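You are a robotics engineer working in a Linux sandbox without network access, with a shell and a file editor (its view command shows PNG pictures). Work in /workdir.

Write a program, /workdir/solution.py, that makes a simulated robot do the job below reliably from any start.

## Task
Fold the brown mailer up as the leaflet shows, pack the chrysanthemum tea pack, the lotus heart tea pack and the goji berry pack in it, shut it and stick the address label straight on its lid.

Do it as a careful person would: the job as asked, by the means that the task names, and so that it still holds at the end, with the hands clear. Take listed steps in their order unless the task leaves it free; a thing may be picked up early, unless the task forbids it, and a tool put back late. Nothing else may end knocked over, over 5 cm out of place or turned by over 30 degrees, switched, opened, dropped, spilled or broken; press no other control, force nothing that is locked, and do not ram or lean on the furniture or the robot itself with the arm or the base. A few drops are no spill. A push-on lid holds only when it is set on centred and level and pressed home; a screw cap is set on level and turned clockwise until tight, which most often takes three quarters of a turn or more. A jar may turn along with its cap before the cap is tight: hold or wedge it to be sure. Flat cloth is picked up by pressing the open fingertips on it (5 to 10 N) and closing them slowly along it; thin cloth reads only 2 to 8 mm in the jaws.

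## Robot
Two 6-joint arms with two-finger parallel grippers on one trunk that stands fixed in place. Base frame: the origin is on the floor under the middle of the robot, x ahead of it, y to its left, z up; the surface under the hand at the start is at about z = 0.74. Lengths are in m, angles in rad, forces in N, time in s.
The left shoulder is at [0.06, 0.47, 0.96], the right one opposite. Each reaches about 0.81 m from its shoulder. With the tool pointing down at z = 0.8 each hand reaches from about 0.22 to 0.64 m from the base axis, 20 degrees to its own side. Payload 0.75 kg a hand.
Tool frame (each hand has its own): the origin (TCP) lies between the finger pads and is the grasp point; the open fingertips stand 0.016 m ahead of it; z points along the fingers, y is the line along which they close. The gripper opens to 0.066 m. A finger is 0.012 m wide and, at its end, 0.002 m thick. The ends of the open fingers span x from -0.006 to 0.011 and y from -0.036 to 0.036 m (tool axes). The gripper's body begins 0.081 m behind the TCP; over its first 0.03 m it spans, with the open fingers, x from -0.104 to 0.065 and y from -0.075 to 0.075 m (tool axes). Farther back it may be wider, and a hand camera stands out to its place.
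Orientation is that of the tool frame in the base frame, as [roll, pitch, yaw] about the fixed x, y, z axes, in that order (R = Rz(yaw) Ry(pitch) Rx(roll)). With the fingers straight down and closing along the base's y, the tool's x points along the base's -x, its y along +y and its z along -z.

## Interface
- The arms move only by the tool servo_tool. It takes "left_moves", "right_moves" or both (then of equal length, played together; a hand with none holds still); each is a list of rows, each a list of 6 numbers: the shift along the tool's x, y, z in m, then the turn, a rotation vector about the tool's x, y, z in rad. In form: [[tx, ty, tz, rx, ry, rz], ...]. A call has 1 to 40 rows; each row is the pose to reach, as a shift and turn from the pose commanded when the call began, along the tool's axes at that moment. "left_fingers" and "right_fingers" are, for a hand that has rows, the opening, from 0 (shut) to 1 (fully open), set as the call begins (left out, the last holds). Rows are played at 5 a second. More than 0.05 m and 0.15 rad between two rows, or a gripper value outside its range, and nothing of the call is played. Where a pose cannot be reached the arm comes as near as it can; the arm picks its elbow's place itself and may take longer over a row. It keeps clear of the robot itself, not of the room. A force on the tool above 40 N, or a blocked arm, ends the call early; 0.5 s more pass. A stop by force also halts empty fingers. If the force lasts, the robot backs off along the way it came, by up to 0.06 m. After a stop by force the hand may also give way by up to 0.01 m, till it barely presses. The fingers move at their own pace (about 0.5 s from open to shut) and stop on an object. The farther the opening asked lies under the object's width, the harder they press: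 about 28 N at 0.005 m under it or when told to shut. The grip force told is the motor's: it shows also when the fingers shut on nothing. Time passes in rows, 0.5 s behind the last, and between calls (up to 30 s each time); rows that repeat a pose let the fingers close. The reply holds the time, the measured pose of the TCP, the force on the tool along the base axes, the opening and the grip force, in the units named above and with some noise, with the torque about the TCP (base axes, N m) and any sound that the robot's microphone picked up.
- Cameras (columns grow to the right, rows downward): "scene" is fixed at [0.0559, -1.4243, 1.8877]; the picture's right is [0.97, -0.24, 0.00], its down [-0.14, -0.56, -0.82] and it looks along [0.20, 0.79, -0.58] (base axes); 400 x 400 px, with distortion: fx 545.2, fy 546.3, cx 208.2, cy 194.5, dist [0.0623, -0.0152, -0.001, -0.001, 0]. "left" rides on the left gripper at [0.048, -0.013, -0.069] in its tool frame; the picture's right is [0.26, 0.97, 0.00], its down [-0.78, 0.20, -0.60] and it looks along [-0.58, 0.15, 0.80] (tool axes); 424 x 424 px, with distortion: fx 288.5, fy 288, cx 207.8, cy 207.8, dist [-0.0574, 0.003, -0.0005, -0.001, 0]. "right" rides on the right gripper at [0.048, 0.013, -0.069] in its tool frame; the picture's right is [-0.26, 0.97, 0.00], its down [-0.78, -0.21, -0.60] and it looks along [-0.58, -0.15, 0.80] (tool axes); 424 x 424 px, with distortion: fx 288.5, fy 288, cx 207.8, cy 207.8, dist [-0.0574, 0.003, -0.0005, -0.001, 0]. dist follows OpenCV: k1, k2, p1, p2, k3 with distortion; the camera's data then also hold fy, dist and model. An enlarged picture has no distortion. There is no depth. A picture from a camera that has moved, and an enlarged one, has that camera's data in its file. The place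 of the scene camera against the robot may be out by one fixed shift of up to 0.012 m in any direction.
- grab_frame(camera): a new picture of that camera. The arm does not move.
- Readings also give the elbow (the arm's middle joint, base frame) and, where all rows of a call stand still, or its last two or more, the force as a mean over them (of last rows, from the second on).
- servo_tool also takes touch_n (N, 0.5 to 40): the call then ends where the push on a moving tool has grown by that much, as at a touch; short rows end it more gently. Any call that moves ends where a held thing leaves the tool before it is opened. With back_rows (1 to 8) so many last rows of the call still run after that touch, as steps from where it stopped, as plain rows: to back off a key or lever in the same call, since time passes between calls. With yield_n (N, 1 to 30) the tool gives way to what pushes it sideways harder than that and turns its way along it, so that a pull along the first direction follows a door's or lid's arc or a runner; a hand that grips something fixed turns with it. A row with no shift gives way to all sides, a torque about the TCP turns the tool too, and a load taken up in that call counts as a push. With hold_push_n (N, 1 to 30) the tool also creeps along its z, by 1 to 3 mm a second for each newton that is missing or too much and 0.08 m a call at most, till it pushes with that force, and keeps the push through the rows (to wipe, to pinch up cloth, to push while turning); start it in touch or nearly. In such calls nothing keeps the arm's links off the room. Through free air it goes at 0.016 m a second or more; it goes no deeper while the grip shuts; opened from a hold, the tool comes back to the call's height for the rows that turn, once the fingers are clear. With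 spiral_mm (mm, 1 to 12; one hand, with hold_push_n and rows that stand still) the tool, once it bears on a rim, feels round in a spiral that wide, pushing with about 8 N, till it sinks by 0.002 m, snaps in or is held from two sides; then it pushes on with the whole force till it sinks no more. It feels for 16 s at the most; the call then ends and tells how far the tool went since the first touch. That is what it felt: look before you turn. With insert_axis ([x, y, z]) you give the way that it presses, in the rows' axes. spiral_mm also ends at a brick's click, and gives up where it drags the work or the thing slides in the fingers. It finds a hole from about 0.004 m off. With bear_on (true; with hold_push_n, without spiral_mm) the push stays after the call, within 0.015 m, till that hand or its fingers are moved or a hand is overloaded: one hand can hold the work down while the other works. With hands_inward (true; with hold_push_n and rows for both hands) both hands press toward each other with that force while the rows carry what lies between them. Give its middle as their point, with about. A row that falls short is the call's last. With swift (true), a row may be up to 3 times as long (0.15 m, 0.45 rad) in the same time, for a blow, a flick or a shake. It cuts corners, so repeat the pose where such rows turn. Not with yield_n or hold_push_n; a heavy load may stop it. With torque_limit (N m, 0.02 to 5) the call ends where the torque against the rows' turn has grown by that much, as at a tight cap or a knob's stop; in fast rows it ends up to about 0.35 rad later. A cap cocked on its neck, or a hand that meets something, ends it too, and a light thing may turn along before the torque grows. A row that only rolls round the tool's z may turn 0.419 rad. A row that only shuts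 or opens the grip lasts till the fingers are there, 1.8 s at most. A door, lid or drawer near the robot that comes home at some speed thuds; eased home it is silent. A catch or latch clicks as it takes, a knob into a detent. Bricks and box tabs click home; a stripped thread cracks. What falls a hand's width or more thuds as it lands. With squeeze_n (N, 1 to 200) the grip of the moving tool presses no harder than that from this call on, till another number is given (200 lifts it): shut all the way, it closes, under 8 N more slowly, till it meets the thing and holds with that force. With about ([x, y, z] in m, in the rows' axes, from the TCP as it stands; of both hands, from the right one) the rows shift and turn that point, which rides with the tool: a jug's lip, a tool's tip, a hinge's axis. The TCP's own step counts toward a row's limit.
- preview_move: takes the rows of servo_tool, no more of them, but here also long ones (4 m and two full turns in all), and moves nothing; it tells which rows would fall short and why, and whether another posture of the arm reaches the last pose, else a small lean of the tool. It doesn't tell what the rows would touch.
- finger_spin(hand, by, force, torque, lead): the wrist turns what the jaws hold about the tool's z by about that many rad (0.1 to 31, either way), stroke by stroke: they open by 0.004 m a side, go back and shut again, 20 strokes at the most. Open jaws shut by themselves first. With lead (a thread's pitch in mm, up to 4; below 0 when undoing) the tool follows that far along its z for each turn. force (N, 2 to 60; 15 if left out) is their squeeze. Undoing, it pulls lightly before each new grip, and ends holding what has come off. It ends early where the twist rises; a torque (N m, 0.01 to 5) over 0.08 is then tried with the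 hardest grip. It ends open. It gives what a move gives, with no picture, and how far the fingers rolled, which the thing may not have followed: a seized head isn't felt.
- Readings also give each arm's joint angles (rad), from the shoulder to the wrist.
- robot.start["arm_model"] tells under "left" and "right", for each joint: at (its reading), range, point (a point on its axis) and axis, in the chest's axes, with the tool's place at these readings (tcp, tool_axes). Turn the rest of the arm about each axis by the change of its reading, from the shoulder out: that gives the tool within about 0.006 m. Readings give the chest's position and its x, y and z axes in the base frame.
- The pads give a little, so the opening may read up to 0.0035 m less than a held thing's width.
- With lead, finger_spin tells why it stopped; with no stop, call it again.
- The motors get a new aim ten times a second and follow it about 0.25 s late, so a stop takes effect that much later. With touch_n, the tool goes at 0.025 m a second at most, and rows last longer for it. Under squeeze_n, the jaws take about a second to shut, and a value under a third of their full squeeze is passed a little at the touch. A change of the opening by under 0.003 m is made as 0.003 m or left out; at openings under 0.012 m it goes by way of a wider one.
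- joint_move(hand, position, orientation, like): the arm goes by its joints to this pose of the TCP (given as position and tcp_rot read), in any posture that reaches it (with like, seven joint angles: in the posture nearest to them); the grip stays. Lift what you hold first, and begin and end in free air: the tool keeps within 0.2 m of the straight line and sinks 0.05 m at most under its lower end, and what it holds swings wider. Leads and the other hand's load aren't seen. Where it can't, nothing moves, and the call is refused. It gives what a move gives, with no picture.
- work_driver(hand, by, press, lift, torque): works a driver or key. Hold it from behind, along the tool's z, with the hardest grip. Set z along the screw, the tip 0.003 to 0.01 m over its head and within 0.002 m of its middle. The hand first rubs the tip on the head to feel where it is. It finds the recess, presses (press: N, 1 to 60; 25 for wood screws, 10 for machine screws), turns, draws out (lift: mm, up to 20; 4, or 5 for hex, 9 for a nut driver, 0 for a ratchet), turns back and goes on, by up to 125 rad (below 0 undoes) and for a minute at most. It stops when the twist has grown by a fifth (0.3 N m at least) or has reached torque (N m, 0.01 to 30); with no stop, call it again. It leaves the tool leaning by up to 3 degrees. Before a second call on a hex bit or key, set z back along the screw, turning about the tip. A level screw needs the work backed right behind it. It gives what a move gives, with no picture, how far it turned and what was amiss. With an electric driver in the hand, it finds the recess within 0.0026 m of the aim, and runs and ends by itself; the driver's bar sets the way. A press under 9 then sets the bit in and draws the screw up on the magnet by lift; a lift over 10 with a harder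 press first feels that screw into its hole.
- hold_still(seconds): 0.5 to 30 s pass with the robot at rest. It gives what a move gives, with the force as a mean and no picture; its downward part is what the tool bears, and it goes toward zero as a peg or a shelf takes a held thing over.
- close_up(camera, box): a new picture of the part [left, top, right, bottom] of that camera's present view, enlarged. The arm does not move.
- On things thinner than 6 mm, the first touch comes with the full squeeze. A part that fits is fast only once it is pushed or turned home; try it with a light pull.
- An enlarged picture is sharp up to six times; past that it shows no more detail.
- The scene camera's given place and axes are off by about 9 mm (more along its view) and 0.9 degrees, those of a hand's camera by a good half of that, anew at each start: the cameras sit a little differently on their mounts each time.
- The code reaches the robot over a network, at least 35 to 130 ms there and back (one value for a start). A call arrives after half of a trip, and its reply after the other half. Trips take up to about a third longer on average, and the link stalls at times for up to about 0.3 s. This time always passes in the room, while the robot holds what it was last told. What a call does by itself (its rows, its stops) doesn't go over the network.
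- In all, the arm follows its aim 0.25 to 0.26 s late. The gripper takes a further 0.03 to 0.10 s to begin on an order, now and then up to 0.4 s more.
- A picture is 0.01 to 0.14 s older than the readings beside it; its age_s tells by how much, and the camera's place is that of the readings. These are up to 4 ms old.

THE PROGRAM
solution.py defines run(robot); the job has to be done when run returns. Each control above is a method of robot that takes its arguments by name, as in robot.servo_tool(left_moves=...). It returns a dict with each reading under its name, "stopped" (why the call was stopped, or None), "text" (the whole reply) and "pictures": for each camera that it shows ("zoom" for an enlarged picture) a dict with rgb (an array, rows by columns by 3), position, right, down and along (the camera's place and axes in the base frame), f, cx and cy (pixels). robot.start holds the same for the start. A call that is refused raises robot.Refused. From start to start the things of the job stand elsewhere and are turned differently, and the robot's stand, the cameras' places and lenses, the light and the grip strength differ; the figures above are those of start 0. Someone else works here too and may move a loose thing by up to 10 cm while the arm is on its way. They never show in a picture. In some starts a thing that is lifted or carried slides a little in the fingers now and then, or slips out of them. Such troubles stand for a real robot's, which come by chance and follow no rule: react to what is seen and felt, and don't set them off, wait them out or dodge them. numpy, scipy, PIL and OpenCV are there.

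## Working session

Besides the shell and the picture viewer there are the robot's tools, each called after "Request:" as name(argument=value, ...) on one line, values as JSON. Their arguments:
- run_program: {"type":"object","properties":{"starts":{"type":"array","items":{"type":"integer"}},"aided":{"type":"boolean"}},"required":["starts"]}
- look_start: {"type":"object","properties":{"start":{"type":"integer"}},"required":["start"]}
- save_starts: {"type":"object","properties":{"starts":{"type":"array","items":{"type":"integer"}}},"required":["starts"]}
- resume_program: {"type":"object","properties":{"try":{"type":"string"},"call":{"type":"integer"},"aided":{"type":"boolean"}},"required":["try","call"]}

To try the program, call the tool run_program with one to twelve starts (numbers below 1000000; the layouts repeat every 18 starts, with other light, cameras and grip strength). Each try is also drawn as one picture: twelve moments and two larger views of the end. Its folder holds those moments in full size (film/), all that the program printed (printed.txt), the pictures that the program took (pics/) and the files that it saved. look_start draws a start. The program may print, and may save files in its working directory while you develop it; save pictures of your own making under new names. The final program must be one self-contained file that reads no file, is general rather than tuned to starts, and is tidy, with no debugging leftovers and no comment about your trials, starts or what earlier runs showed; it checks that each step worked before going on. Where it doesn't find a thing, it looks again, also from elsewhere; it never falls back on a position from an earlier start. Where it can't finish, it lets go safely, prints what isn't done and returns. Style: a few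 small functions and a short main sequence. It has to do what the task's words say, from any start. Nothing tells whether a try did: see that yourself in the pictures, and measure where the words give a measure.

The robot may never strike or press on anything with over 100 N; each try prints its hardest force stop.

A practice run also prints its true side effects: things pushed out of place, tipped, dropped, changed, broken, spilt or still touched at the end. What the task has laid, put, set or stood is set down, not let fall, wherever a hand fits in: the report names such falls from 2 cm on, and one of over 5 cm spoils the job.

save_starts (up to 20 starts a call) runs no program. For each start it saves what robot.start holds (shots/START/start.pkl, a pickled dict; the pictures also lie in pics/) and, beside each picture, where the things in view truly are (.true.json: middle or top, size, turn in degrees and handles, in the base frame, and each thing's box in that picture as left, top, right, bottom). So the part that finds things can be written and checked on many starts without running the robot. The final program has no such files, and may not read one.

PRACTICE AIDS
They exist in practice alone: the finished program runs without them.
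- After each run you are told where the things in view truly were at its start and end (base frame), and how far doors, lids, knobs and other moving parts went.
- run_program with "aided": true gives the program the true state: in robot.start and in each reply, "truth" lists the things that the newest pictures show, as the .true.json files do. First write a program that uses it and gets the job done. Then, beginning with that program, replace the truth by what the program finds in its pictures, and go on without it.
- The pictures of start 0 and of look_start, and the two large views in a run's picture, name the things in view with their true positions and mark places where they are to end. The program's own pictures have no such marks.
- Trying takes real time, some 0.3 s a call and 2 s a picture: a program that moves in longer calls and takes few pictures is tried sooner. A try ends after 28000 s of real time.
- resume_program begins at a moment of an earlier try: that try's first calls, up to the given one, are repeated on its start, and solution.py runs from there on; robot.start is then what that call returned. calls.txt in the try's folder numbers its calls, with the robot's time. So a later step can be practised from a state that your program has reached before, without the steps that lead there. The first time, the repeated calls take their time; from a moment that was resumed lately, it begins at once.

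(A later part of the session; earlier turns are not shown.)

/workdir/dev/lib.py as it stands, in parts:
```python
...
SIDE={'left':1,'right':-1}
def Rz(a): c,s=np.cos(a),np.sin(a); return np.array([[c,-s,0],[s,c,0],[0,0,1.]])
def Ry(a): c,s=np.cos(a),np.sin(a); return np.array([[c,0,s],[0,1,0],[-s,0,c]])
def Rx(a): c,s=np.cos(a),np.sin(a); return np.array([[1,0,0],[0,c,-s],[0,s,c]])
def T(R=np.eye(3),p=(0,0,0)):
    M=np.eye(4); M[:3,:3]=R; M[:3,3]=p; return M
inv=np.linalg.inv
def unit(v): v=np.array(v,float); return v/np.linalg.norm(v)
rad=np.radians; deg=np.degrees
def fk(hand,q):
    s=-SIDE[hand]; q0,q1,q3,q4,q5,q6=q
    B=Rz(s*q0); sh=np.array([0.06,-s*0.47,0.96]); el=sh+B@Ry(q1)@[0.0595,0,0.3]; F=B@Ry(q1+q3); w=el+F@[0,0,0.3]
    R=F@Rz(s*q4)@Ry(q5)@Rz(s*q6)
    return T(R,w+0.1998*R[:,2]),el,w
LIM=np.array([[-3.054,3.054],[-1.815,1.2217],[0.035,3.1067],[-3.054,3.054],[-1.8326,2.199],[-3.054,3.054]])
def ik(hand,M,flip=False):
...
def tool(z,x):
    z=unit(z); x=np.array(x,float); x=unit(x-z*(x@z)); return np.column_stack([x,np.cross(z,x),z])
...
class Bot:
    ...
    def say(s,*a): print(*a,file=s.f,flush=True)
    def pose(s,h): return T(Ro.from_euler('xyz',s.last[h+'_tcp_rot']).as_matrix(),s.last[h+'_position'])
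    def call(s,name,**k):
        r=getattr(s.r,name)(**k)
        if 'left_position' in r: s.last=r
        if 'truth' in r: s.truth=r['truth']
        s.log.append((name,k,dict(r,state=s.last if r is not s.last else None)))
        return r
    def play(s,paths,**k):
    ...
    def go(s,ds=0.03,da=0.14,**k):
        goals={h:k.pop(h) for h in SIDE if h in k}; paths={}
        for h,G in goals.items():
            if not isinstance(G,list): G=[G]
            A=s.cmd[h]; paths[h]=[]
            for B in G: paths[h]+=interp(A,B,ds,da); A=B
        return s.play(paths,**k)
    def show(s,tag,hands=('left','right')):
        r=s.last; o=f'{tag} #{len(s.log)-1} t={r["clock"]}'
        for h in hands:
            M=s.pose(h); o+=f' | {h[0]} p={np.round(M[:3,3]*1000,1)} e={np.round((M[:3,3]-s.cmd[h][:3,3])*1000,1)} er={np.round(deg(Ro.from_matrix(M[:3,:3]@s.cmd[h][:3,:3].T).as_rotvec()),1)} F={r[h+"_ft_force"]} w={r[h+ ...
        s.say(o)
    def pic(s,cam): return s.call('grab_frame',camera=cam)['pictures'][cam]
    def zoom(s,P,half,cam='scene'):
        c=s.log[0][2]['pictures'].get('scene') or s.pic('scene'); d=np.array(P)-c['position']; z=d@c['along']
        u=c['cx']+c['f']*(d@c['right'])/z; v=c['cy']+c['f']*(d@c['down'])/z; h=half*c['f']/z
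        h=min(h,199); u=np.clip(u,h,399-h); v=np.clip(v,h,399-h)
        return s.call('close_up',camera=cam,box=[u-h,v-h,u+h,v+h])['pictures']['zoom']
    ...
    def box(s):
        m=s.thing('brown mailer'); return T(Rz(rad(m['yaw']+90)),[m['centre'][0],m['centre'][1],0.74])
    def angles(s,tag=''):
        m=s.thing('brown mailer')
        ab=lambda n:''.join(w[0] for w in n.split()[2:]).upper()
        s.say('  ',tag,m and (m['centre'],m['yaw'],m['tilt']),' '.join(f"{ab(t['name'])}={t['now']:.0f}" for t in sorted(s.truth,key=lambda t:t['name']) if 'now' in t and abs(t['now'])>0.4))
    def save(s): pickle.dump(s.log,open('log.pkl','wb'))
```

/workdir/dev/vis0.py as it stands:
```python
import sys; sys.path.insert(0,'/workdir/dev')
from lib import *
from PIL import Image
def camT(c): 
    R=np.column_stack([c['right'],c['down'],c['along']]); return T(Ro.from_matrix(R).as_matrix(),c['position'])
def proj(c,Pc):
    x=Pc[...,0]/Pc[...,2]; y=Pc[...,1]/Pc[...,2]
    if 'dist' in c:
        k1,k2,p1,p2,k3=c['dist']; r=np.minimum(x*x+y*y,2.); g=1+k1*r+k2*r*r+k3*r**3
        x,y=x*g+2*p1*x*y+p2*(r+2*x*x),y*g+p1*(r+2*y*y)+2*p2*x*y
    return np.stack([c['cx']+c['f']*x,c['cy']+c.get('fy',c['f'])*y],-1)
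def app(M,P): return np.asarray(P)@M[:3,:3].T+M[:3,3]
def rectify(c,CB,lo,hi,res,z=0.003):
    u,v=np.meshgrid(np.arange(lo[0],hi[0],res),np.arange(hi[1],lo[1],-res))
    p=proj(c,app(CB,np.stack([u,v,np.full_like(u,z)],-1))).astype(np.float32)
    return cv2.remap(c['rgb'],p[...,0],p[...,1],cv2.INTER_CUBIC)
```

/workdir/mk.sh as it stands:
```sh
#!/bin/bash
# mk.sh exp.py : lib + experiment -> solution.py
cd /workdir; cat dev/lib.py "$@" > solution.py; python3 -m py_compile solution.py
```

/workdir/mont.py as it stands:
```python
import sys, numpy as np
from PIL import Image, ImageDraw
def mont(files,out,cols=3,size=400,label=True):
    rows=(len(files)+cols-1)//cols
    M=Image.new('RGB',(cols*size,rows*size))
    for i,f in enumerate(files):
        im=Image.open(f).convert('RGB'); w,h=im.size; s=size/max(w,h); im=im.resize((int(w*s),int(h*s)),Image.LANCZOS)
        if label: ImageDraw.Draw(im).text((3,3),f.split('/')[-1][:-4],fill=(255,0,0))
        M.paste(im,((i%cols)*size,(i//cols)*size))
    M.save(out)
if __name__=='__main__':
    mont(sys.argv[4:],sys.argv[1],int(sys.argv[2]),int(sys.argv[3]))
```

View /workdir/pics/a.png

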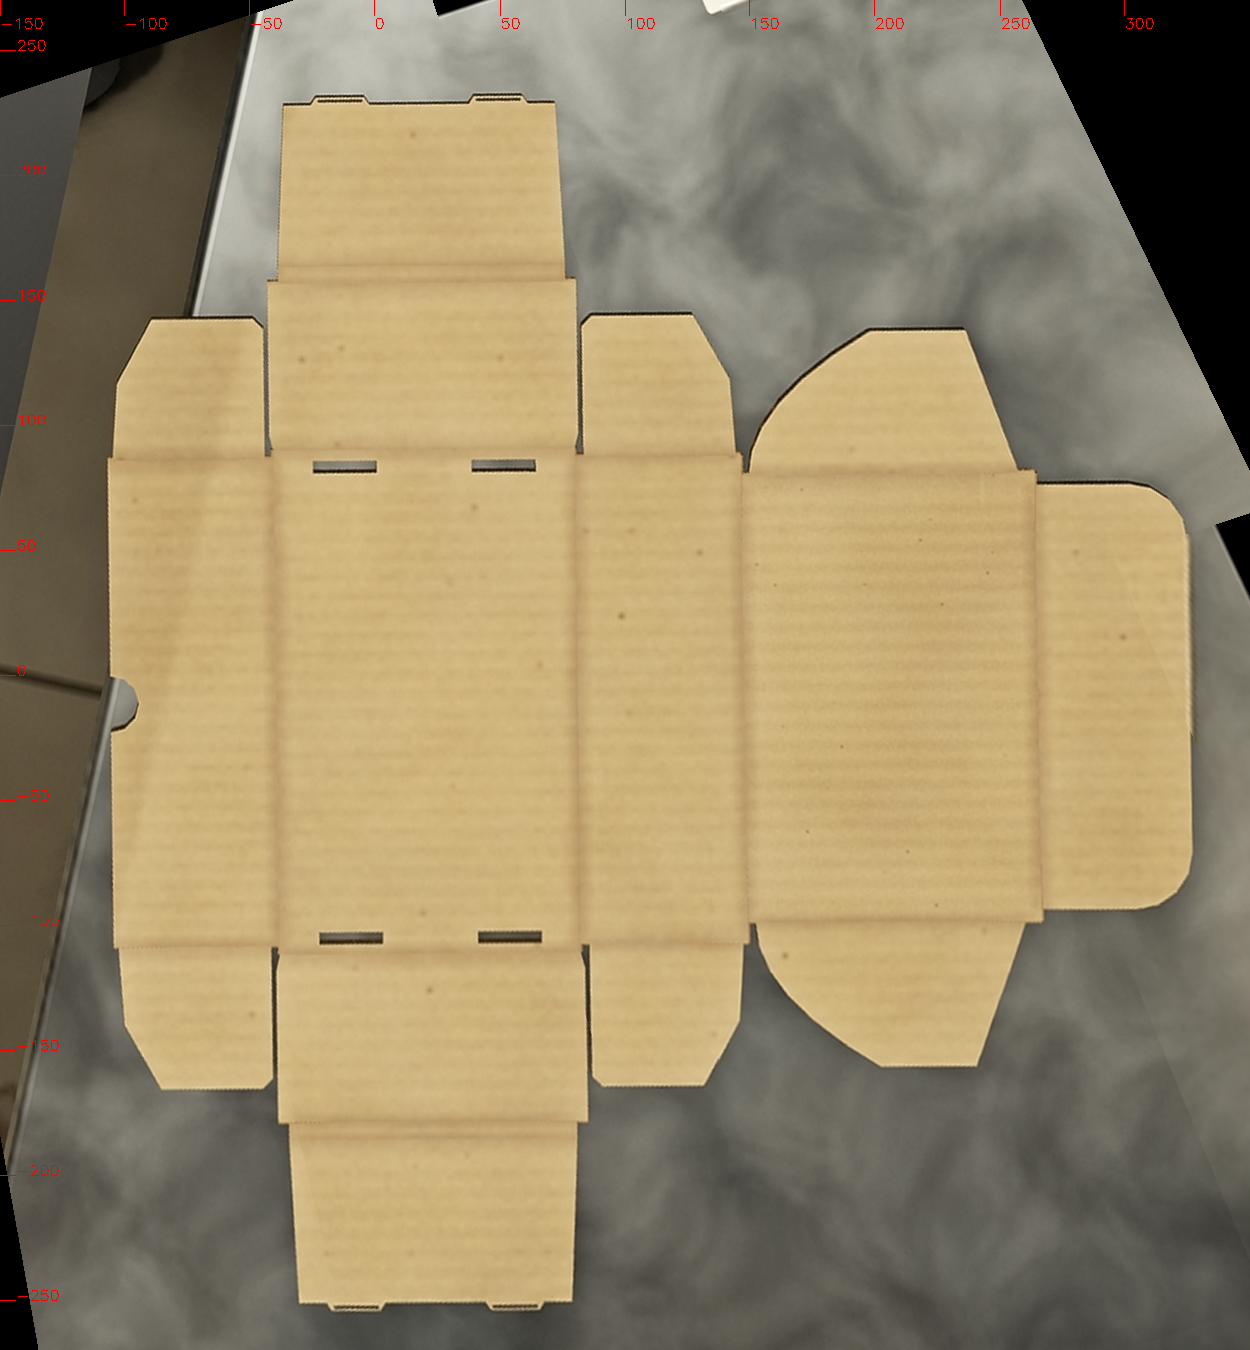

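```bash
cd /workdir; cat > dev/an3.py <<'EOF'
from vis0 import *
im=np.array(Image.open('pics/rect.png'))
src=np.array([(108,459),(114,947),(1035,470),(1043,921),(742,453),(749,944),(421.5,279),(433.5,1122),(419,103),(436,1302)],float)
dst=np.array([(-123.7,95),(-123.7,-95),(238.7,87),(238.7,-87),(124,95),(124,-95),(0,163.4),(0,-163.4),(0,234.2),(0,-234.2)])
H,_=cv2.findHomography(src,dst); print((cv2.perspectiveTransform(src[None],H)[0]-dst).round(1).tolist())
f=im.astype(float); s=(f[...,0]-f[...,2])+0.3*(f[...,0]-150)
m=(s>42).astype(np.uint8); n,lab,st,_=cv2.connectedComponentsWithStats(m); m=(lab==lab[700,430]).astype(np.uint8)
cs,_=cv2.findContours(m,cv2.RETR_CCOMP,cv2.CHAIN_APPROX_NONE)
for c in cs:
    if len(c)<60: continue
    a=cv2.approxPolyDP(c,1.6,True).astype(float)
    print([tuple(x) for x in cv2.perspectiveTransform(a,H)[:,0].round(1).tolist()])
EOF
python3 dev/an3.py
```

```text
[[-0.2, 0.1], [-0.2, -0.2], [-0.3, 0.6], [-0.2, -0.4], [0.4, 0.2], [0.1, -0.6], [0.1, 0.9], [0.1, -0.4], [0.1, -1.0], [0.1, 0.7]]
[(40.5, 235.5), (21.3, 235.7), (19.3, 232.6), (-19.2, 232.6), (-21.9, 235.8), (-40.7, 235.6), (-42.7, 232.9), (-53.4, 232.6), (-56.6, 164.9), (-61.0, 163.4), (-60.6, 103.1), (-59.4, 99.6), (-60.7, 96.1), (-62.6, 96.5), (-62.8, 145.8), (-66.3, 149.3), (-105.9, 149.7), (-120.4, 124.0), (-122.3, 96.3), (-124.3, 95.5), (-124.2, 10.8), (-117.9, 8.4), (-114.8, 5.2), (-113.3, 0.5), (-114.6, -5.7), (-119.3, -10.3), (-124.0, -11.5), (-124.3, -93.6), (-122.0, -96.7), (-120.4, -124.7), (-105.8, -150.4), (-66.7, -150.3), (-62.7, -146.4), (-62.8, -96.7), (-60.9, -95.2), (-59.7, -96.0), (-59.4, -100.2), (-60.6, -104.5), (-60.6, -163.1), (-56.3, -164.7), (-53.3, -233.2), (-43.2, -233.3), (-40.1, -236.4), (-38.9, -234.5), (-22.9, -234.5), (-22.9, -236.1), (-21.8, -236.1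), (-19.8, -233.4), (18.8, -233.2), (21.9, -236.3), (23.5, -235.9), (22.3, -235.5), (23.1, -234.3), (39.1, -234.4), (39.0, -236.0), (40.2, -236.0), (42.2, -233.3), (52.7, -232.9), (55.7, -165.3), (56.5, -164.1), (60.0, -163.7), (60.0, -109.1), (58.6, -100.2), (59.4, -95.2), (61.8, -95.9), (62.2, -145.9), (66.4, -150.2), (105.7, -149.7), (119.7, -125.0), (121.8, -95.9), (124.1, -94.8), (124.2, -88.2), (125.0, -87.4), (126.9, -88.2), (128.0, -96.4), (131.4, -104.5), (137.1, -113.1), (148.1, -124.8), (162.0, -135.3), (174.6, -143.1), (209.6, -143.3), (211.9, -142.1), (231.9, -87.7), (237.3, -87.8), (238.5, -86.6), (238.6, -83.1), (239.3, -82.4), (273.8, -83.0), (282.4, -81.5), (290.2, -76.5), (295.0, -69.6), (296.7, -61.9), (297.8, 59.1), (295.2, 68.4), (290.7, 75.0), (282.2, 80.6), (276.0, 81.8), (239.1, 82.1), (238.8, 86.0), (237.7, 88.0), (232.2, 87.6), (228.8, 94.6), (211.7, 142.3), (174.7, 142.3), (170.0, 139.6), (147.9, 123.8), (138.8, 114.6), (132.0, 105.3), (128.3, 96.7), (127.0, 88.2), (125.1, 87.8), (124.3, 88.6), (124.4, 94.0), (121.3, 97.6), (119.8, 124.5), (105.7, 149.2), (65.8, 149.2), (62.3, 145.3), (62.3, 95.8), (60.3, 95.4), (58.8, 98.5), (60.5, 104.4), (60.2, 163.7), (55.9, 164.9), (53.4, 232.2), (42.4, 232.7)]
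[(-18.6, -90.8), (-19.4, -94.3), (-43.6, -94.1), (-43.2, -89.8), (-20.5, -89.6)]
[(43.1, -90.4), (42.7, -94.3), (18.9, -94.5), (18.1, -93.0), (18.9, -89.9), (42.0, -89.6)]
[(-43.8, 92.8), (-42.3, 94.0), (-19.1, 93.8), (-18.4, 89.9), (-19.6, 88.7), (-43.1, 88.9)]
[(18.4, 93.0), (19.2, 93.8), (43.1, 93.6), (43.8, 89.3), (43.0, 88.5), (19.2, 88.7), (18.4, 89.5)]
[(-22.3, 234.6), (-22.7, 233.9), (-37.2, 233.6), (-40.0, 234.4), (-39.6, 235.2), (-26.6, 235.5)]
[(22.0, 234.5), (22.8, 235.3), (39.7, 234.7), (38.5, 233.6), (22.8, 233.7)]
```

```bash
cd /workdir; cat >> dev/lib.py <<'EOF'
def tipT(B,p,z,x,tip=(0.0025,0,0.016)):
    """tool pose with tool point `tip` at p (mm, frame B), pointing z"""
    R=tool(z,x); return B@T(R,np.array(p)/1000-R@tip)
def elev(az,el): return np.array([np.cos(rad(az))*np.cos(rad(el)),np.sin(rad(az))*np.cos(rad(el)),-np.sin(rad(el))])
def settle(b,h,G,n=4,tol=0.0012):
    for i in range(n):
        e=G[:3,3]-b.pose(h)[:3,3]
        if np.linalg.norm(e)<tol: break
        b.go(**{h:T(b.cmd[h][:3,:3],b.cmd[h][:3,3]+e)})
def tipin(b,h,B,tip=(0.0025,0,0.016)): return np.round((inv(B)@b.pose(h)@[*tip,1])[:3]*1000,1)
EOF
cat > dev/e3.py <<'EOF'
def run(robot):
    b=Bot(robot)
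    try:
        B=b.box()
        L=lambda p:tipT(B,p,elev(-90,60),[-1,0,0])
        R=lambda p,e=50:tipT(B,p,elev(90,e),[-1,0,0])
        b.go(left=[L([0,40,100]),L([0,40,30])],right=[R([0,-250,200]),R([0,-250,30])],left_fingers=0,right_fingers=0)
        b.go(left=L([0,40,-14]),right=R([0,-250,-8]),ds=0.01); b.show('down'); b.say(tipin(b,'left',B),tipin(b,'right',B))
        b.pic('scene')
        def st(tag): b.say(tag,len(b.log)-1,tipin(b,'right',B),b.last['right_ft_force']); b.angles()
        for v in [-242,-236,-232,-228,-224]:
            b.go(right=R([0,v,-8])); st(f'v{v}')
        b.pic('right'); b.zoom((B@[0,-0.2,0,1])[:3],0.1)
        for z in [0,8,16,24,32]:
            b.go(right=R([0,-224+z*0.2,z])); st(f'z{z}')
        b.pic('right'); b.zoom((B@[0,-0.2,0,1])[:3],0.1)
        for v,z in [(-200,35),(-170,35),(-140,35),(-120,40),(-105,40),(-95,40)]:
            b.go(right=R([0,v,z]),ds=0.01); st(f'v{v}')
        b.zoom((B@[0,-0.1,0.05,1])[:3],0.15)
        b.go(right=R([0,-200,80]),ds=0.02); st('back')
        b.call('hold_still',seconds=3); st('wait')
        b.zoom((B@[0,-0.1,0.05,1])[:3],0.15)
    finally: b.save()
EOF
./mk.sh dev/e3.py
```

```text
(no output)
```

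Request:
run_program(starts=[3], aided=true)

```text
start 3: the program ran to its end; ended at 26 s after 27 calls; force stops 7, the hardest at 66 N; side effects: none; picture: runs/006_start3/film.png
truly, at the start (base frame, m): brown mailer middle [0.328, -0.001, 0.741], turned -94.0 degrees; chrysanthemum tea pack middle [0.521, 0.203, 0.756], turned -4.0 degrees; brown mailer inside top [0.332, -0.001, 0.743], turned -94.0 degrees; lotus heart tea pack middle [0.532, 0.29, 0.756], turned -11.0 degrees; goji berry pack middle [0.543, 0.378, 0.756], turned -5.0 degrees; address label middle [0.382, -0.39, 0.815], turned -79.0 degrees; brown mailer left inner wall middle [0.34, 0.201, 0.742], turned to -0.0 degrees (shut 90.0, open 0.0); brown mailer left wall top middle [0.338, 0.165, 0.742], turned to -0.0 degrees (shut 90.0, open 0.0); brown mailer left outer wall middle [0.336, 0.13, 0.741], turned to 0.0 degrees (shut 90.0, open 0.0); brown mailer right front ear middle [0.23, -0.117, 0.741], turned to -0.0 degrees (shut 90.0, open 0.0); brown mailer right outer wall middle [0.32, -0.132, 0.741], turned to 0.0 degrees (shut 90.0, open 0.0); brown mailer front wall middle [0.237, 0.005, 0.741], turned to 0.0 degrees (shut 90.0, open 0.0); brown mailer right wall top middle [0.318, -0.168, 0.741], turned to -0.0 degrees (shut 90.0, open 0.0); brown mailer left back ear middle [0.425, 0.114, 0.741], turned to 0.0 degrees (shut 90.0, open 0.0); brown mailer left front ear middle [0.245, 0.125, 0.741], turned to -0.0 degrees (shut 90.0, open 0.0); brown mailer right inner wall middle [0.316, -0.203, 0.741], turned to -0.0 degrees (shut 90.0, open 0.0)
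truly, at the end (base frame, m): brown mailer middle [0.329, -0.002, 0.742], turned -94.0 degrees; chrysanthemum tea pack middle [0.521, 0.203, 0.756], turned -4.0 degrees; brown mailer inside top [0.333, -0.002, 0.743], turned -94.0 degrees; lotus heart tea pack middle [0.532, 0.29, 0.756], turned -11.0 degrees; goji berry pack middle [0.543, 0.378, 0.756], turned -5.0 degrees; address label middle [0.382, -0.39, 0.815], turned -79.0 degrees; brown mailer right inner wall middle [0.316, -0.204, 0.742], turned to -0.0 degrees (shut 90.0, open 0.0); brown mailer left outer wall middle [0.337, 0.129, 0.742], turned to 0.0 degrees (shut 90.0, open 0.0); brown mailer right wall top middle [0.319, -0.168, 0.742], turned to -0.0 degrees (shut 90.0, open 0.0); brown mailer back wall middle [0.42, -0.007, 0.742], turned to -0.0 degrees (shut 90.0, open 0.0); brown mailer front wall middle [0.238, 0.004, 0.742], turned to 0.0 degrees (shut 90.0, open 0.0); brown mailer left back ear middle [0.426, 0.114, 0.742], turned to 0.0 degrees (shut 90.0, open 0.0); brown mailer right outer wall middle [0.321, -0.133, 0.742], turned to 0.0 degrees (shut 90.0, open 0.0); brown mailer left front ear middle [0.246, 0.125, 0.742], turned to 0.0 degrees (shut 90.0, open 0.0); brown mailer left wall top middle [0.339, 0.165, 0.742], turned to -0.0 degrees (shut 90.0, open 0.0); brown mailer right front ear middle [0.231, -0.117, 0.742], turned to 0.0 degrees (shut 90.0, open 0.0)
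truly, parts that move: brown mailer left inner wall turns from 90 (shut) to 0 (open) degrees: -0 at the start, -0 to -0 on the way, -0 at the end; brown mailer left wall top turns from 90 (shut) to 0 (open) degrees: -0 at the start, -0 to -0 on the way, -0 at the end; brown mailer left outer wall turns from 90 (shut) to 0 (open) degrees: 0 at the start, 0 to 0 on the way, 0 at the end; brown mailer right front ear turns from 90 (shut) to 0 (open) degrees: -0 at the start, -0 to -0 on the way, 0 at the end; brown mailer right outer wall turns from 90 (shut) to 0 (open) degrees: 0 at the start, 0 to 0 on the way, 0 at the end; brown mailer front wall turns from 90 (shut) to 0 (open) degrees: 0 at the start, 0 to 0 on the way, 0 at the end; brown mailer right wall top turns from 90 (shut) to 0 (open) degrees: -0 at the start, -0 to -0 on the way, -0 at the end; brown mailer left back ear turns from 90 (shut) to 0 (open) degrees: 0 at the start, 0 to 0 on the way, 0 at the end
```

```bash
cd /workdir; cat runs/006_start3/log.txt | cut -c1-260; python3 mont.py pics/a.png 3 400 $(ls runs/006_start3/pics/*.png | tail -n +4 | head -6)
```

```text
STOP stopped in row 5 (right hand): the force on the tool passed its limit at 47 N (the readings are from after the stop); the commanded pose is now the measured one
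down #2 t=4.9 | l p=[335.4  46.6 757.3] e=[0. 0. 0.] er=[0. 0. 0.] F=[-0.7, -1.3, 2.6] w=0.0 | r p=[ 309.1 -257.7  760.7] e=[0. 0. 0.] er=[0. 0. 0.] F=[-0.2, 1.1, 2.5] w=0.0
[ 1.7 40.   3.4] [  -3.4 -246.8    8.7]
STOP stopped in row 1 (right hand): the force on the tool passed its limit at 54 N (the readings are from after the stop); the commanded pose is now the measured one
v-242 4 [  -5.1 -247.9    9. ] [-2.8, 0.1, 2.4]
    ([0.329, -0.002, 0.742], -94.0, 0) 
STOP stopped in row 1 (right hand): the force on the tool passed its limit at 65 N (the readings are from after the stop); the commanded pose is now the measured one
v-236 5 [  -4.4 -247.7    8.8] [-0.3, 0.0, 3.7]
    ([0.329, -0.002, 0.742], -94.0, 0) 
STOP stopped in row 1 (right hand): the force on the tool passed its limit at 66 N (the readings are from after the stop); the commanded pose is now the measured one
v-232 6 [  -5.8 -248.5    9.2] [-3.0, -0.5, 1.8]
    ([0.329, -0.002, 0.742], -94.0, 0) 
STOP stopped in row 1 (right hand): the force on the tool passed its limit at 54 N (the readings are from after the stop); the commanded pose is now the measured one
v-228 7 [  -5.9 -248.4    9.1] [-3.8, -0.3, 2.1]
    ([0.329, -0.002, 0.742], -94.0, 0) 
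STOP stopped in row 2 (right hand): the force on the tool passed its limit at 52 N (the readings are from after the stop); the commanded pose is now the measured one
v-224 8 [  -6.2 -248.2    9.2] [-3.6, -0.5, 2.0]
    ([0.329, -0.002, 0.742], -94.0, 0) 
STOP stopped in row 1 (right hand): the force on the tool passed its limit at 52 N (the readings are from after the stop); the commanded pose is now the measured one
z0 11 [  -2.8 -244.9    8.7] [-0.1, 1.3, 0.5]
    ([0.329, -0.002, 0.742], -94.0, 0) 
z8 12 [  -2.2 -223.5   10.7] [-3.6, -1.2, 2.7]
    ([0.329, -0.002, 0.742], -94.0, 0) 
z16 13 [  -6.2 -224.2    8.9] [-1.8, -0.9, -2.2]
    ([0.329, -0.002, 0.742], -94.0, 0) 
z24 14 [  -5.7 -223.1   16. ] [-1.3, -1.0, -3.8]
    ([0.329, -0.002, 0.742], -94.0, 0) 
z32 15 [  -5.4 -221.8   23.9] [-0.9, -1.0, -4.3]
    ([0.329, -0.002, 0.742], -94.0, 0) 
v-200 18 [  -5.6 -205.3   27.7] [-1.6, -1.3, -3.3]
    ([0.329, -0.002, 0.742], -94.0, 0) 
v-170 19 [  -2.9 -173.    35.5] [-4.0, -2.7, 2.1]
    ([0.329, -0.002, 0.742], -94.0, 0) 
v-140 20 [  -1.1 -143.8   35.3] [-2.3, -2.4, 1.8]
    ([0.329, -0.002, 0.742], -94.0, 0) 
v-120 21 [  -1.6 -124.2   40.3] [-3.3, -3.9, 1.2]
    ([0.329, -0.002, 0.742], -94.0, 0) 
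v-105 22 [  -1.5 -108.2   40.7] [-3.1, -3.3, 2.0]
    ([0.329, -0.002, 0.742], -94.0, 0) 
v-95 23 [ -1.4 -98.4  39.7] [-3.0, -4.2, 2.1]
    ([0.329, -0.002, 0.742], -94.0, 0) 
back 25 [  -0.2 -199.1   72.6] [3.9, 2.4, -2.4]
    ([0.329, -0.002, 0.742], -94.0, 0) 
wait 26 [  -1.  -200.3   72.9] [2.2, 2.0, -3.6]
    ([0.329, -0.002, 0.742], -94.0, 0) 
```

View /workdir/pics/a.png

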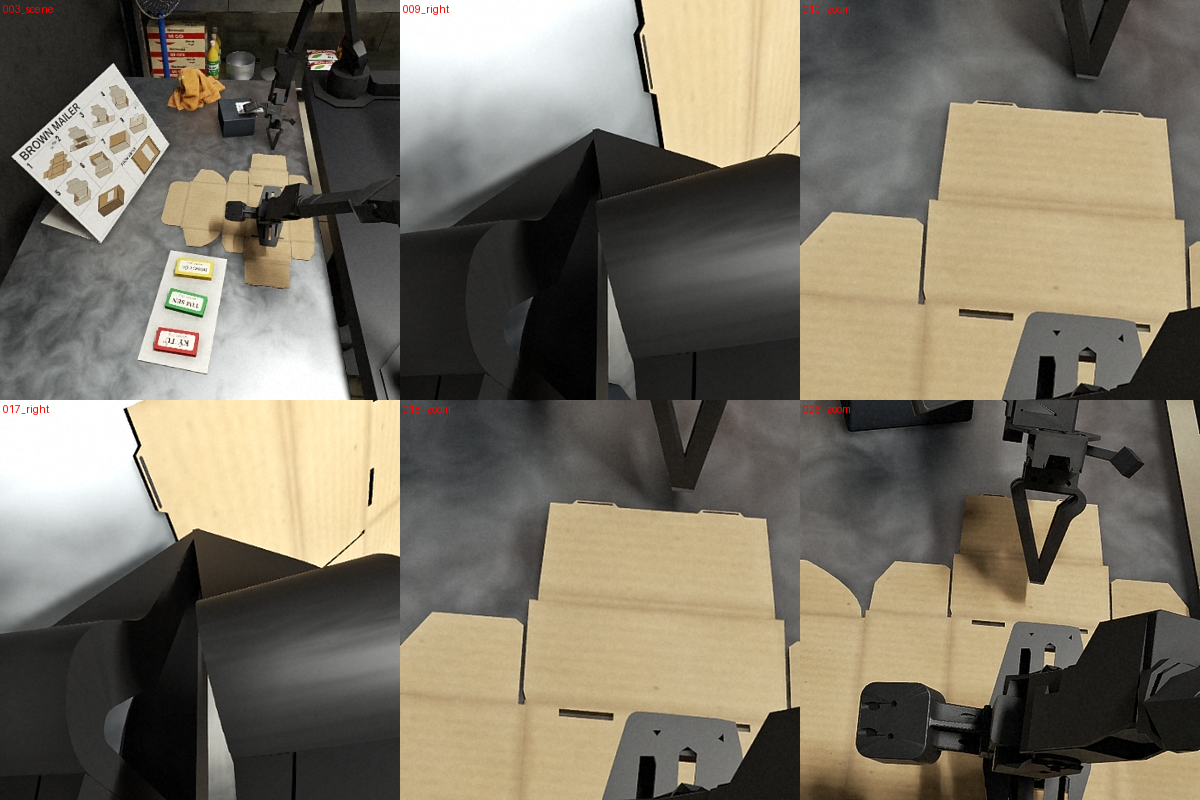

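```bash
cd /workdir; cat >> dev/vis0.py <<'EOF'
HALF=[(-113,0),(-115,6.5),(-119,10),(-124,11),(-124,95),(-122,96),(-120.3,124.3),(-106,150),(-66.5,150),(-62.6,146),None,
 (-60.4,152),(-60.4,163.4),None,(-56.3,165),(-53.3,233.5),(-43,233.5),None,(-19.3,233.5),(19.3,233.5),None,(43,233.5),(53.3,233.5),(56.3,165),None,(60.4,163.4),(60.4,152),None,
 (62.6,146),(66.5,150),(106,150),(120.3,124.3),(121.7,102),None,(128.2,96.5),(131.7,105),(138,114),(148,124.3),(162,135),(174.6,142.8),(211.7,142.8),(232,87.6),None,(240,82.5),(275,82.5),(282.3,81),(290.4,75.8),(295,69),(297.3,60),(297.3,0),None,
 (18.5,89.2),(43.5,89.2),(43.5,94.2),(18.5,94.2),(18.5,89.2),None,(-43.5,89.2),(-18.5,89.2),(-18.5,94.2),(-43.5,94.2),(-43.5,89.2)]
def outline(step=4):
    P=[];N=[];K=[]
    for i,(a,b) in enumerate(zip(HALF,HALF[1:])):
        if a is None or b is None: continue
        a=np.array(a,float);b=np.array(b,float);L=np.linalg.norm(b-a);n=max(1,int(L/step)); d=(b-a)/L
        for t in (np.arange(n)+.5)/n:
            for s in (1,-1):
                p=a+t*(b-a); P.append([p[0]/1000,s*p[1]/1000,0.003]); N.append([-d[1],s*d[0],0]); K.append(i>=len(HALF)-11)
    return np.array(P),np.array(N),np.array(K)
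OP,ON,OK=outline()
def samp(im,p): p=p.astype(np.float32); return cv2.remap(im,p[...,0],p[...,1],cv2.INTER_LINEAR,borderMode=cv2.BORDER_REPLICATE)
def expT(x): return T(Ro.from_rotvec(x[3:]).as_matrix(),x[:3])
def logT(M): return np.r_[M[:3,3],Ro.from_matrix(M[:3,:3]).as_rotvec()]
def feat(c):
    f=c['rgb'].astype(np.float32); return f[...,0]*0.7+f[...,1]*0.3-f[...,2], f.max(2)
def fitcam(c,CB,sig=(0.01,)*3+(0.06,)*3,coarse=40,mask=None):
    F,V=feat(c); F=cv2.GaussianBlur(F,(0,0),0.7); H,W=F.shape; CB0=CB.copy(); sig=np.array(sig)
    def pts(CB):
        Pc=app(CB,OP); p=proj(c,Pc); t=proj(c,app(CB,OP+1e-4*np.cross(ON,[0,0,1])))-p; n=np.stack([-t[:,1],t[:,0]],1); n/=np.linalg.norm(n,axis=1)[:,None]+1e-12
        n*=np.sign(((proj(c,app(CB,OP+1e-4*ON))-p)*n).sum(1))[:,None]
        ok=(Pc[:,2]>0.03)&(np.abs(Pc[:,:2]/Pc[:,2:]).max(1)<1)&(p>3).all(1)&(p<W-4).all(1)
        return p,n,ok
    if coarse:
        G=cv2.GaussianBlur(F,(0,0),2.5); gx=cv2.Sobel(G,-1,1,0)/8; gy=cv2.Sobel(G,-1,0,1)/8; g=np.hypot(gx,gy); k=(cv2.erode(V,np.ones((9,9)))>25)/(g+2); gx*=k;gy*=k
        best=(-1,)
        d=np.stack(np.meshgrid(np.arange(-coarse,coarse+1,2),np.arange(-coarse,coarse+1,2)),-1).reshape(-1,2)
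        for rz in np.arange(-0.09,0.091,0.03):
            M=T(Rz(rz))@CB; p,n,ok=pts(M); ok&=~OK
            if ok.sum()<10: continue
            q=p[ok][None]+d[:,None]; s=-(samp(gx,q)*n[ok,0]+samp(gy,q)*n[ok,1]).sum(1); i=s.argmax()
            if s[i]>best[0]: best=(s[i],T(Ry(d[i,0]/c['f']*0.85)@Rx(-d[i,1]/c['f']*0.85))@M)
        if best[0]>0: CB=best[1]
    for rng in [12,10,8,6,4,3,3,2.5,2.5]:
        p,n,ok=pts(CB)
        if rng>4: ok&=~OK
        if ok.sum()<10: return None
        s=np.arange(-rng-1,rng+1.01,0.5); q=p[ok,None]+n[ok,None]*s[None,:,None]; f=samp(F,q); g=f[:,:-4]-f[:,4:]; s=s[2:-2]
        i=np.clip((g*np.exp(-0.3*(s/rng)**2)).argmax(1),1,len(s)-2); r=np.arange(len(i)); a,b_,d=g[r,i-1],g[r,i],g[r,i+1]
        off=s[i]+0.25*np.clip((a-d)/(a-2*b_+d-1e-6),-2,2); e=p[ok]+n[ok]*off[:,None]
        w=np.clip((b_-5)/10,0,1)*(samp(V,(e+n[ok]*7)[None])[0]>35)
        for it in range(2):
            p0=proj(c,app(CB,OP[ok])); res=((e-p0)*n[ok]).sum(1)
            J=np.stack([((proj(c,app(expT(1e-5*np.eye(6)[k])@CB,OP[ok]))-p0)*n[ok]).sum(1)/1e-5 for k in range(6)],1)
            ww=w/(1+(res/(rng/5))**2)**2/1.0**2; x0=logT(CB@inv(CB0)); A=J.T@(J*ww[:,None])+np.diag(1/sig**2)
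            CB=expT(np.linalg.solve(A,J.T@(ww*res)-x0/sig**2))@CB
    good=(w>0.5)&(np.abs(res)<1)
    return dict(CB=CB,n=int(good.sum()),of=int((w>0.5).sum()),rms=np.sqrt(np.mean(res[good]**2)),info=A,P=OP[ok][good],e=e[good],nn=n[ok][good])
def draw(c,CB,col=(255,0,0),im=None,z=1):
    im=cv2.resize(c['rgb'],None,fx=z,fy=z) if im is None else im
    Pc=app(CB,OP); ok=(Pc[:,2]>0.02)&(np.abs(Pc[:,:2]/Pc[:,2:]).max(1)<1.1)
    for p in proj(c,Pc[ok]): cv2.circle(im,tuple(np.round((p+.5)*z-.5).astype(int).tolist()),1 if z>1 else 0,col,-1)
    return im
def grid(ims,cols,out='/workdir/pics/a.png'):
    ims=list(ims)+[np.zeros_like(ims[0])]*(-len(ims)%cols)
    Image.fromarray(np.vstack([np.hstack(ims[i:i+cols]) for i in range(0,len(ims),cols)])).save(out)
def poseof(r,h): return T(Ro.from_euler('xyz',r[h+'_tcp_rot']).as_matrix(),r[h+'_position'])
def boxof(truth):
    m=[t for t in truth if t['name']=='brown mailer'][0]; return T(Rz(rad(m['yaw']+90)),[m['centre'][0],m['centre'][1],0.74])
EOF
cat > dev/an4.py <<'EOF'
from vis0 import *
L=pickle.load(open('runs/004_start3/log.pkl','rb')); ims=[]
for i,(n,k,r) in enumerate(L):
    if 'right_position' in r: st=r
    if 'right' not in r['pictures']: continue
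    c=r['pictures']['right']; B=boxof(r['truth']); C=camT(c); f=fitcam(c,inv(C)@B)
    if f is None: continue
    M=poseof(st,'right'); X=inv(M)@C; Mt=B@inv(f['CB'])@inv(X)
    print(i,f['n'],f['of'],round(f['rms'],2),'dp',((Mt-M)[:3,3]*1000).round(1),'dr',deg(logT(Mt@inv(M))[3:]).round(1),'tool',(logT(inv(M)@Mt)[:3]*1000).round(1),deg(logT(inv(M)@Mt)[3:]).round(1),np.delete(st['right_joint angles'],2))
    ims.append(draw(c,f['CB'],im=draw(c,inv(C)@B,(0,0,255))))
print(X)
grid(ims,4)
EOF
python3 dev/an4.py
```

```text
0 262 262 0.21 dp [-1.2  8.6 -1.5] dr [ 2.7 -0.8 -0.8] tool [1.1 8.6 1.4] [-2.7 -0.8  0.8] [1.056 0.304 1.155 0.002 1.698 1.054]
4 266 266 0.18 dp [-1.4  8.9 -1.3] dr [ 2.7 -0.7 -0.9] tool [1.3 9.  1.3] [-2.7 -0.7  0.9] [1.072 0.302 1.196 0.002 1.648 1.068]
7 375 375 0.23 dp [ 1.9  7.8 -2.4] dr [ 2.3 -1.2 -2.1] tool [-3.1  7.2  3. ] [-2.8 -1.6  0.9] [0.822 0.333 1.192 0.403 1.716 0.826]
10 232 237 0.24 dp [-0.4 14.7  2.5] dr [ 3.2 -2.1 -1.8] tool [-14.9   0.4   0.3] [ 2.4 -3.2  1.3] [ 0.841  0.19   1.562  0.138  1.264 -0.761]
13 148 149 0.21 dp [ 0.2 14.3  2.1] dr [ 3.2 -2.  -2. ] tool [-14.4  -0.2   0.9] [ 2.4 -3.2  1.6] [ 0.913  0.368  1.602  0.143  1.007 -0.73 ]
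16 102 102 0.18 dp [ 3.6 10.9  3.8] dr [ 2.5 -2.6 -3. ] tool [-11.5  -3.6   0.6] [ 3.5 -2.5  1.9] [ 0.935  0.6    1.635  0.391  0.627 -0.918]
19 24 31 0.34 dp [ 7.4 -3.   5.5] dr [ 2.2 -1.2 -4.5] tool [-7.4 -0.8 -6.2] [-2.2 -2.8  3.8] [0.935 0.602 1.635 0.394 0.63  0.637]
22 17 19 0.19 dp [ 7.4  2.9 -4.5] dr [ 1.5 -1.5 -1.1] tool [-7.4  3.   4.4] [-1.5 -1.5  1.1] [0.902 0.546 1.728 0.007 0.88  0.895]
25 129 130 0.25 dp [ 1.1 -4.9 -3.8] dr [-2.6 -1.6 -4. ] tool [ 6.1 -1.1 -0.9] [4.  2.6 1.6] [ 0.447  0.391  2.3    1.546  0.702 -2.506]
28 63 63 0.26 dp [ 0.2 11.4 -0.6] dr [ 3.5 -2.3 -1.4] tool [-11.4  -0.2   0.7] [ 2.3 -3.5  1.4] [ 0.757  0.744  1.124  0.007  1.272 -0.817]
31 27 28 0.2 dp [-0.9  9.5  8.2] dr [ 2.4 -1.2 -1.3] tool [-9.4  0.9 -8.3] [ 1.1 -2.4  1.3] [ 1.093  0.398  1.777  0.002  0.984 -0.478]
41 5 8 0.1 dp [6.  3.  6.4] dr [ 2.4 -1.  -1.9] tool [-3.1 -6.  -6.3] [ 1.1 -2.4  1.9] [ 1.     0.78   1.396  0.     0.946 -0.572]
54 11 11 0.16 dp [3.1 5.3 6.5] dr [ 1.2 -2.2 -0.2] tool [-5.4 -3.1 -6.4] [ 2.2 -1.1  0.1] [ 0.618  0.41   2.18   0.016  0.539 -0.969]
[[-0.2553 -0.7757 -0.5772  0.0479]
 [ 0.9669 -0.2051 -0.152   0.0131]
 [-0.0005 -0.5969  0.8023 -0.0695]
 [ 0.      0.      0.      1.    ]]
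```

View /workdir/pics/a.png

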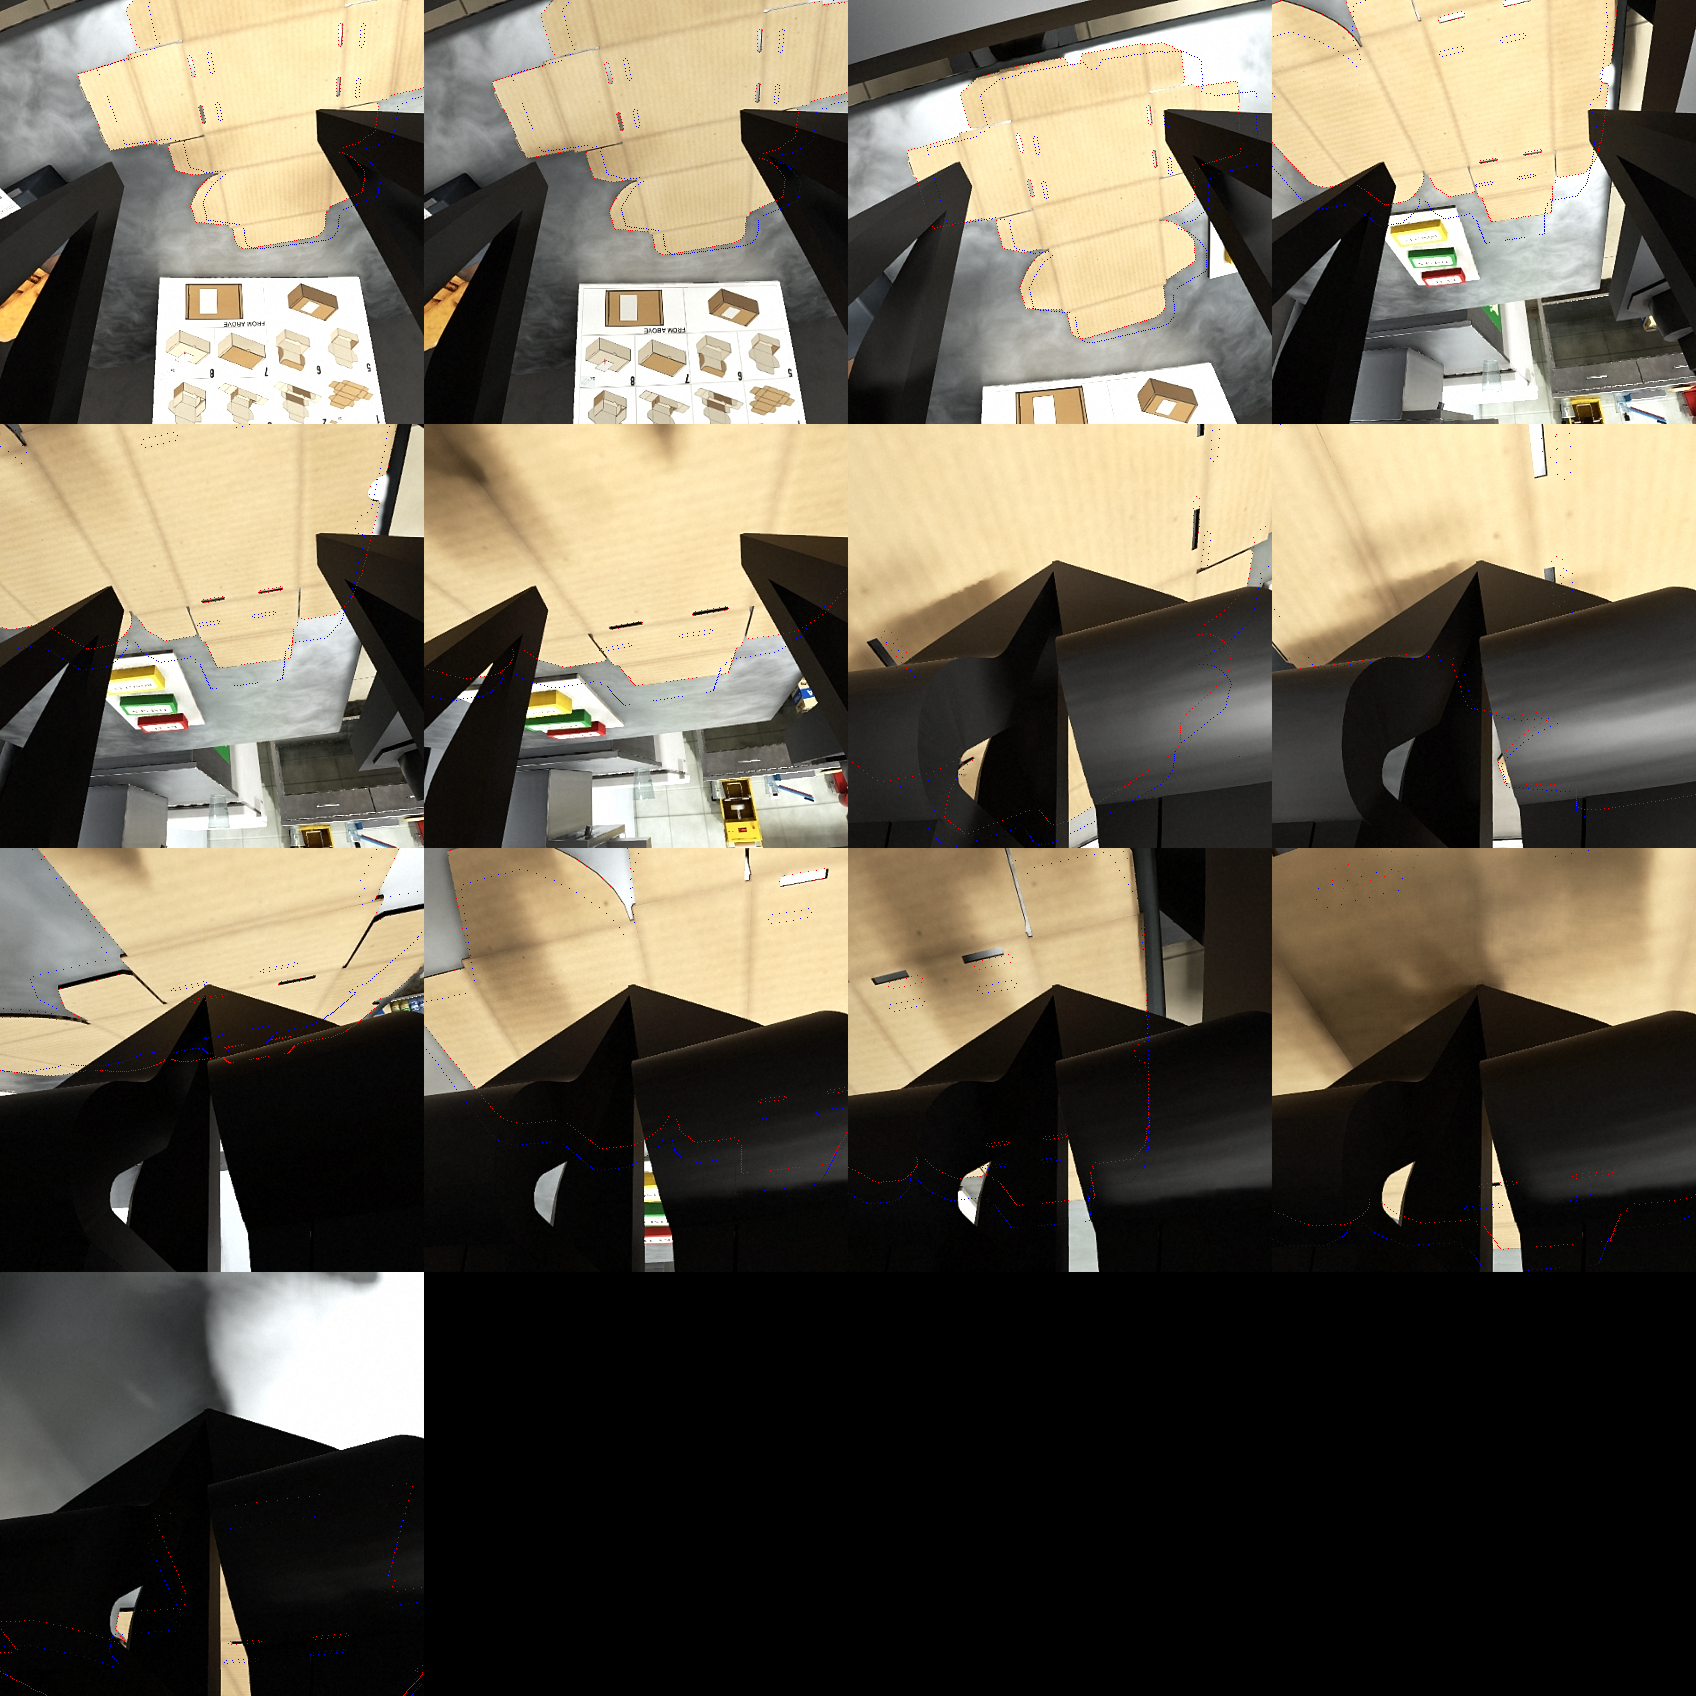

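```bash
cd /workdir; cat >> dev/lib.py <<'EOF'
def jpath(h,A,B,qa=None,qb=None,ds=0.035,da=0.13):
    qa=ik(h,A) if qa is None else qa; qb=ik(h,B) if qb is None else qb
    n=1
    while True:
        P=[fk(h,qa+(qb-qa)*k/n)[0] for k in range(n+1)]
        if all(np.linalg.norm(b[:3,3]-a[:3,3])<ds and Ro.from_matrix(a[:3,:3].T@b[:3,:3]).magnitude()<da for a,b in zip(P,P[1:])): return P[1:]
        n+=1
def okq(q,m=0.05): return q is not None and (q>LIM[:,0]+m).all() and (q<LIM[:,1]-m).all()
EOF
cat > dev/e4.py <<'EOF'
def run(robot):
    b=Bot(robot); rng=np.random.default_rng(int(abs(robot.start['left_position'][0])*1e4))
    try:
        B=b.box(); D=tool([0,0,-1],[-1,0,0])
        b.play({h:jpath(h,b.cmd[h],T(D,[0.32,SIDE[h]*0.38,1.0])) for h in SIDE})
        for w in [1,0.7,0.4,0.15,0,1]:
            b.play({h:[b.cmd[h]]*3 for h in SIDE},left_fingers=w,right_fingers=w); b.pic('left'); b.pic('right')
        for h in SIDE:
            s=SIDE[h]; poses=[]
            while len(poses)<26:
                p=np.array([rng.uniform(0.25,0.48),s*rng.uniform(-0.03,0.28),rng.uniform(0.85,1.0)])
                z=elev(rng.uniform(0,360),rng.uniform(45,90)); a=rng.uniform(0,6.28); M=T(tool(z,[np.cos(a),np.sin(a),0]),p)
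                q=ik(h,M)
                if not okq(q,0.1) or abs(q[3])>1.7 or abs(q[5])>2.3 or q[4]<0.3 or q[2]<0.5: continue
                c=(M@[0.048,0,-0.069,1])[:3]; d=M[:3,:3]@unit([-0.45,0,0.89])
                if d[2]>-0.5: continue
                hit=c+d*(0.74-c[2])/d[2]
                if np.linalg.norm(hit-(B@[0.05,0,0,1])[:3])>0.13: continue
                poses.append((q,M))
            while poses:
                q0=ik(h,b.cmd[h]); i=np.argmin([np.abs(q-q0).sum() for q,M in poses]); q,M=poses.pop(i)
                b.play({h:jpath(h,b.cmd[h],M)+[M]}); b.show('p',[h]); b.pic(h)
            b.play({h:jpath(h,b.cmd[h],T(D,[0.32,s*0.38,1.0]))})
    finally: b.save()
EOF
./mk.sh dev/e4.py
```

```text
(no output)
```

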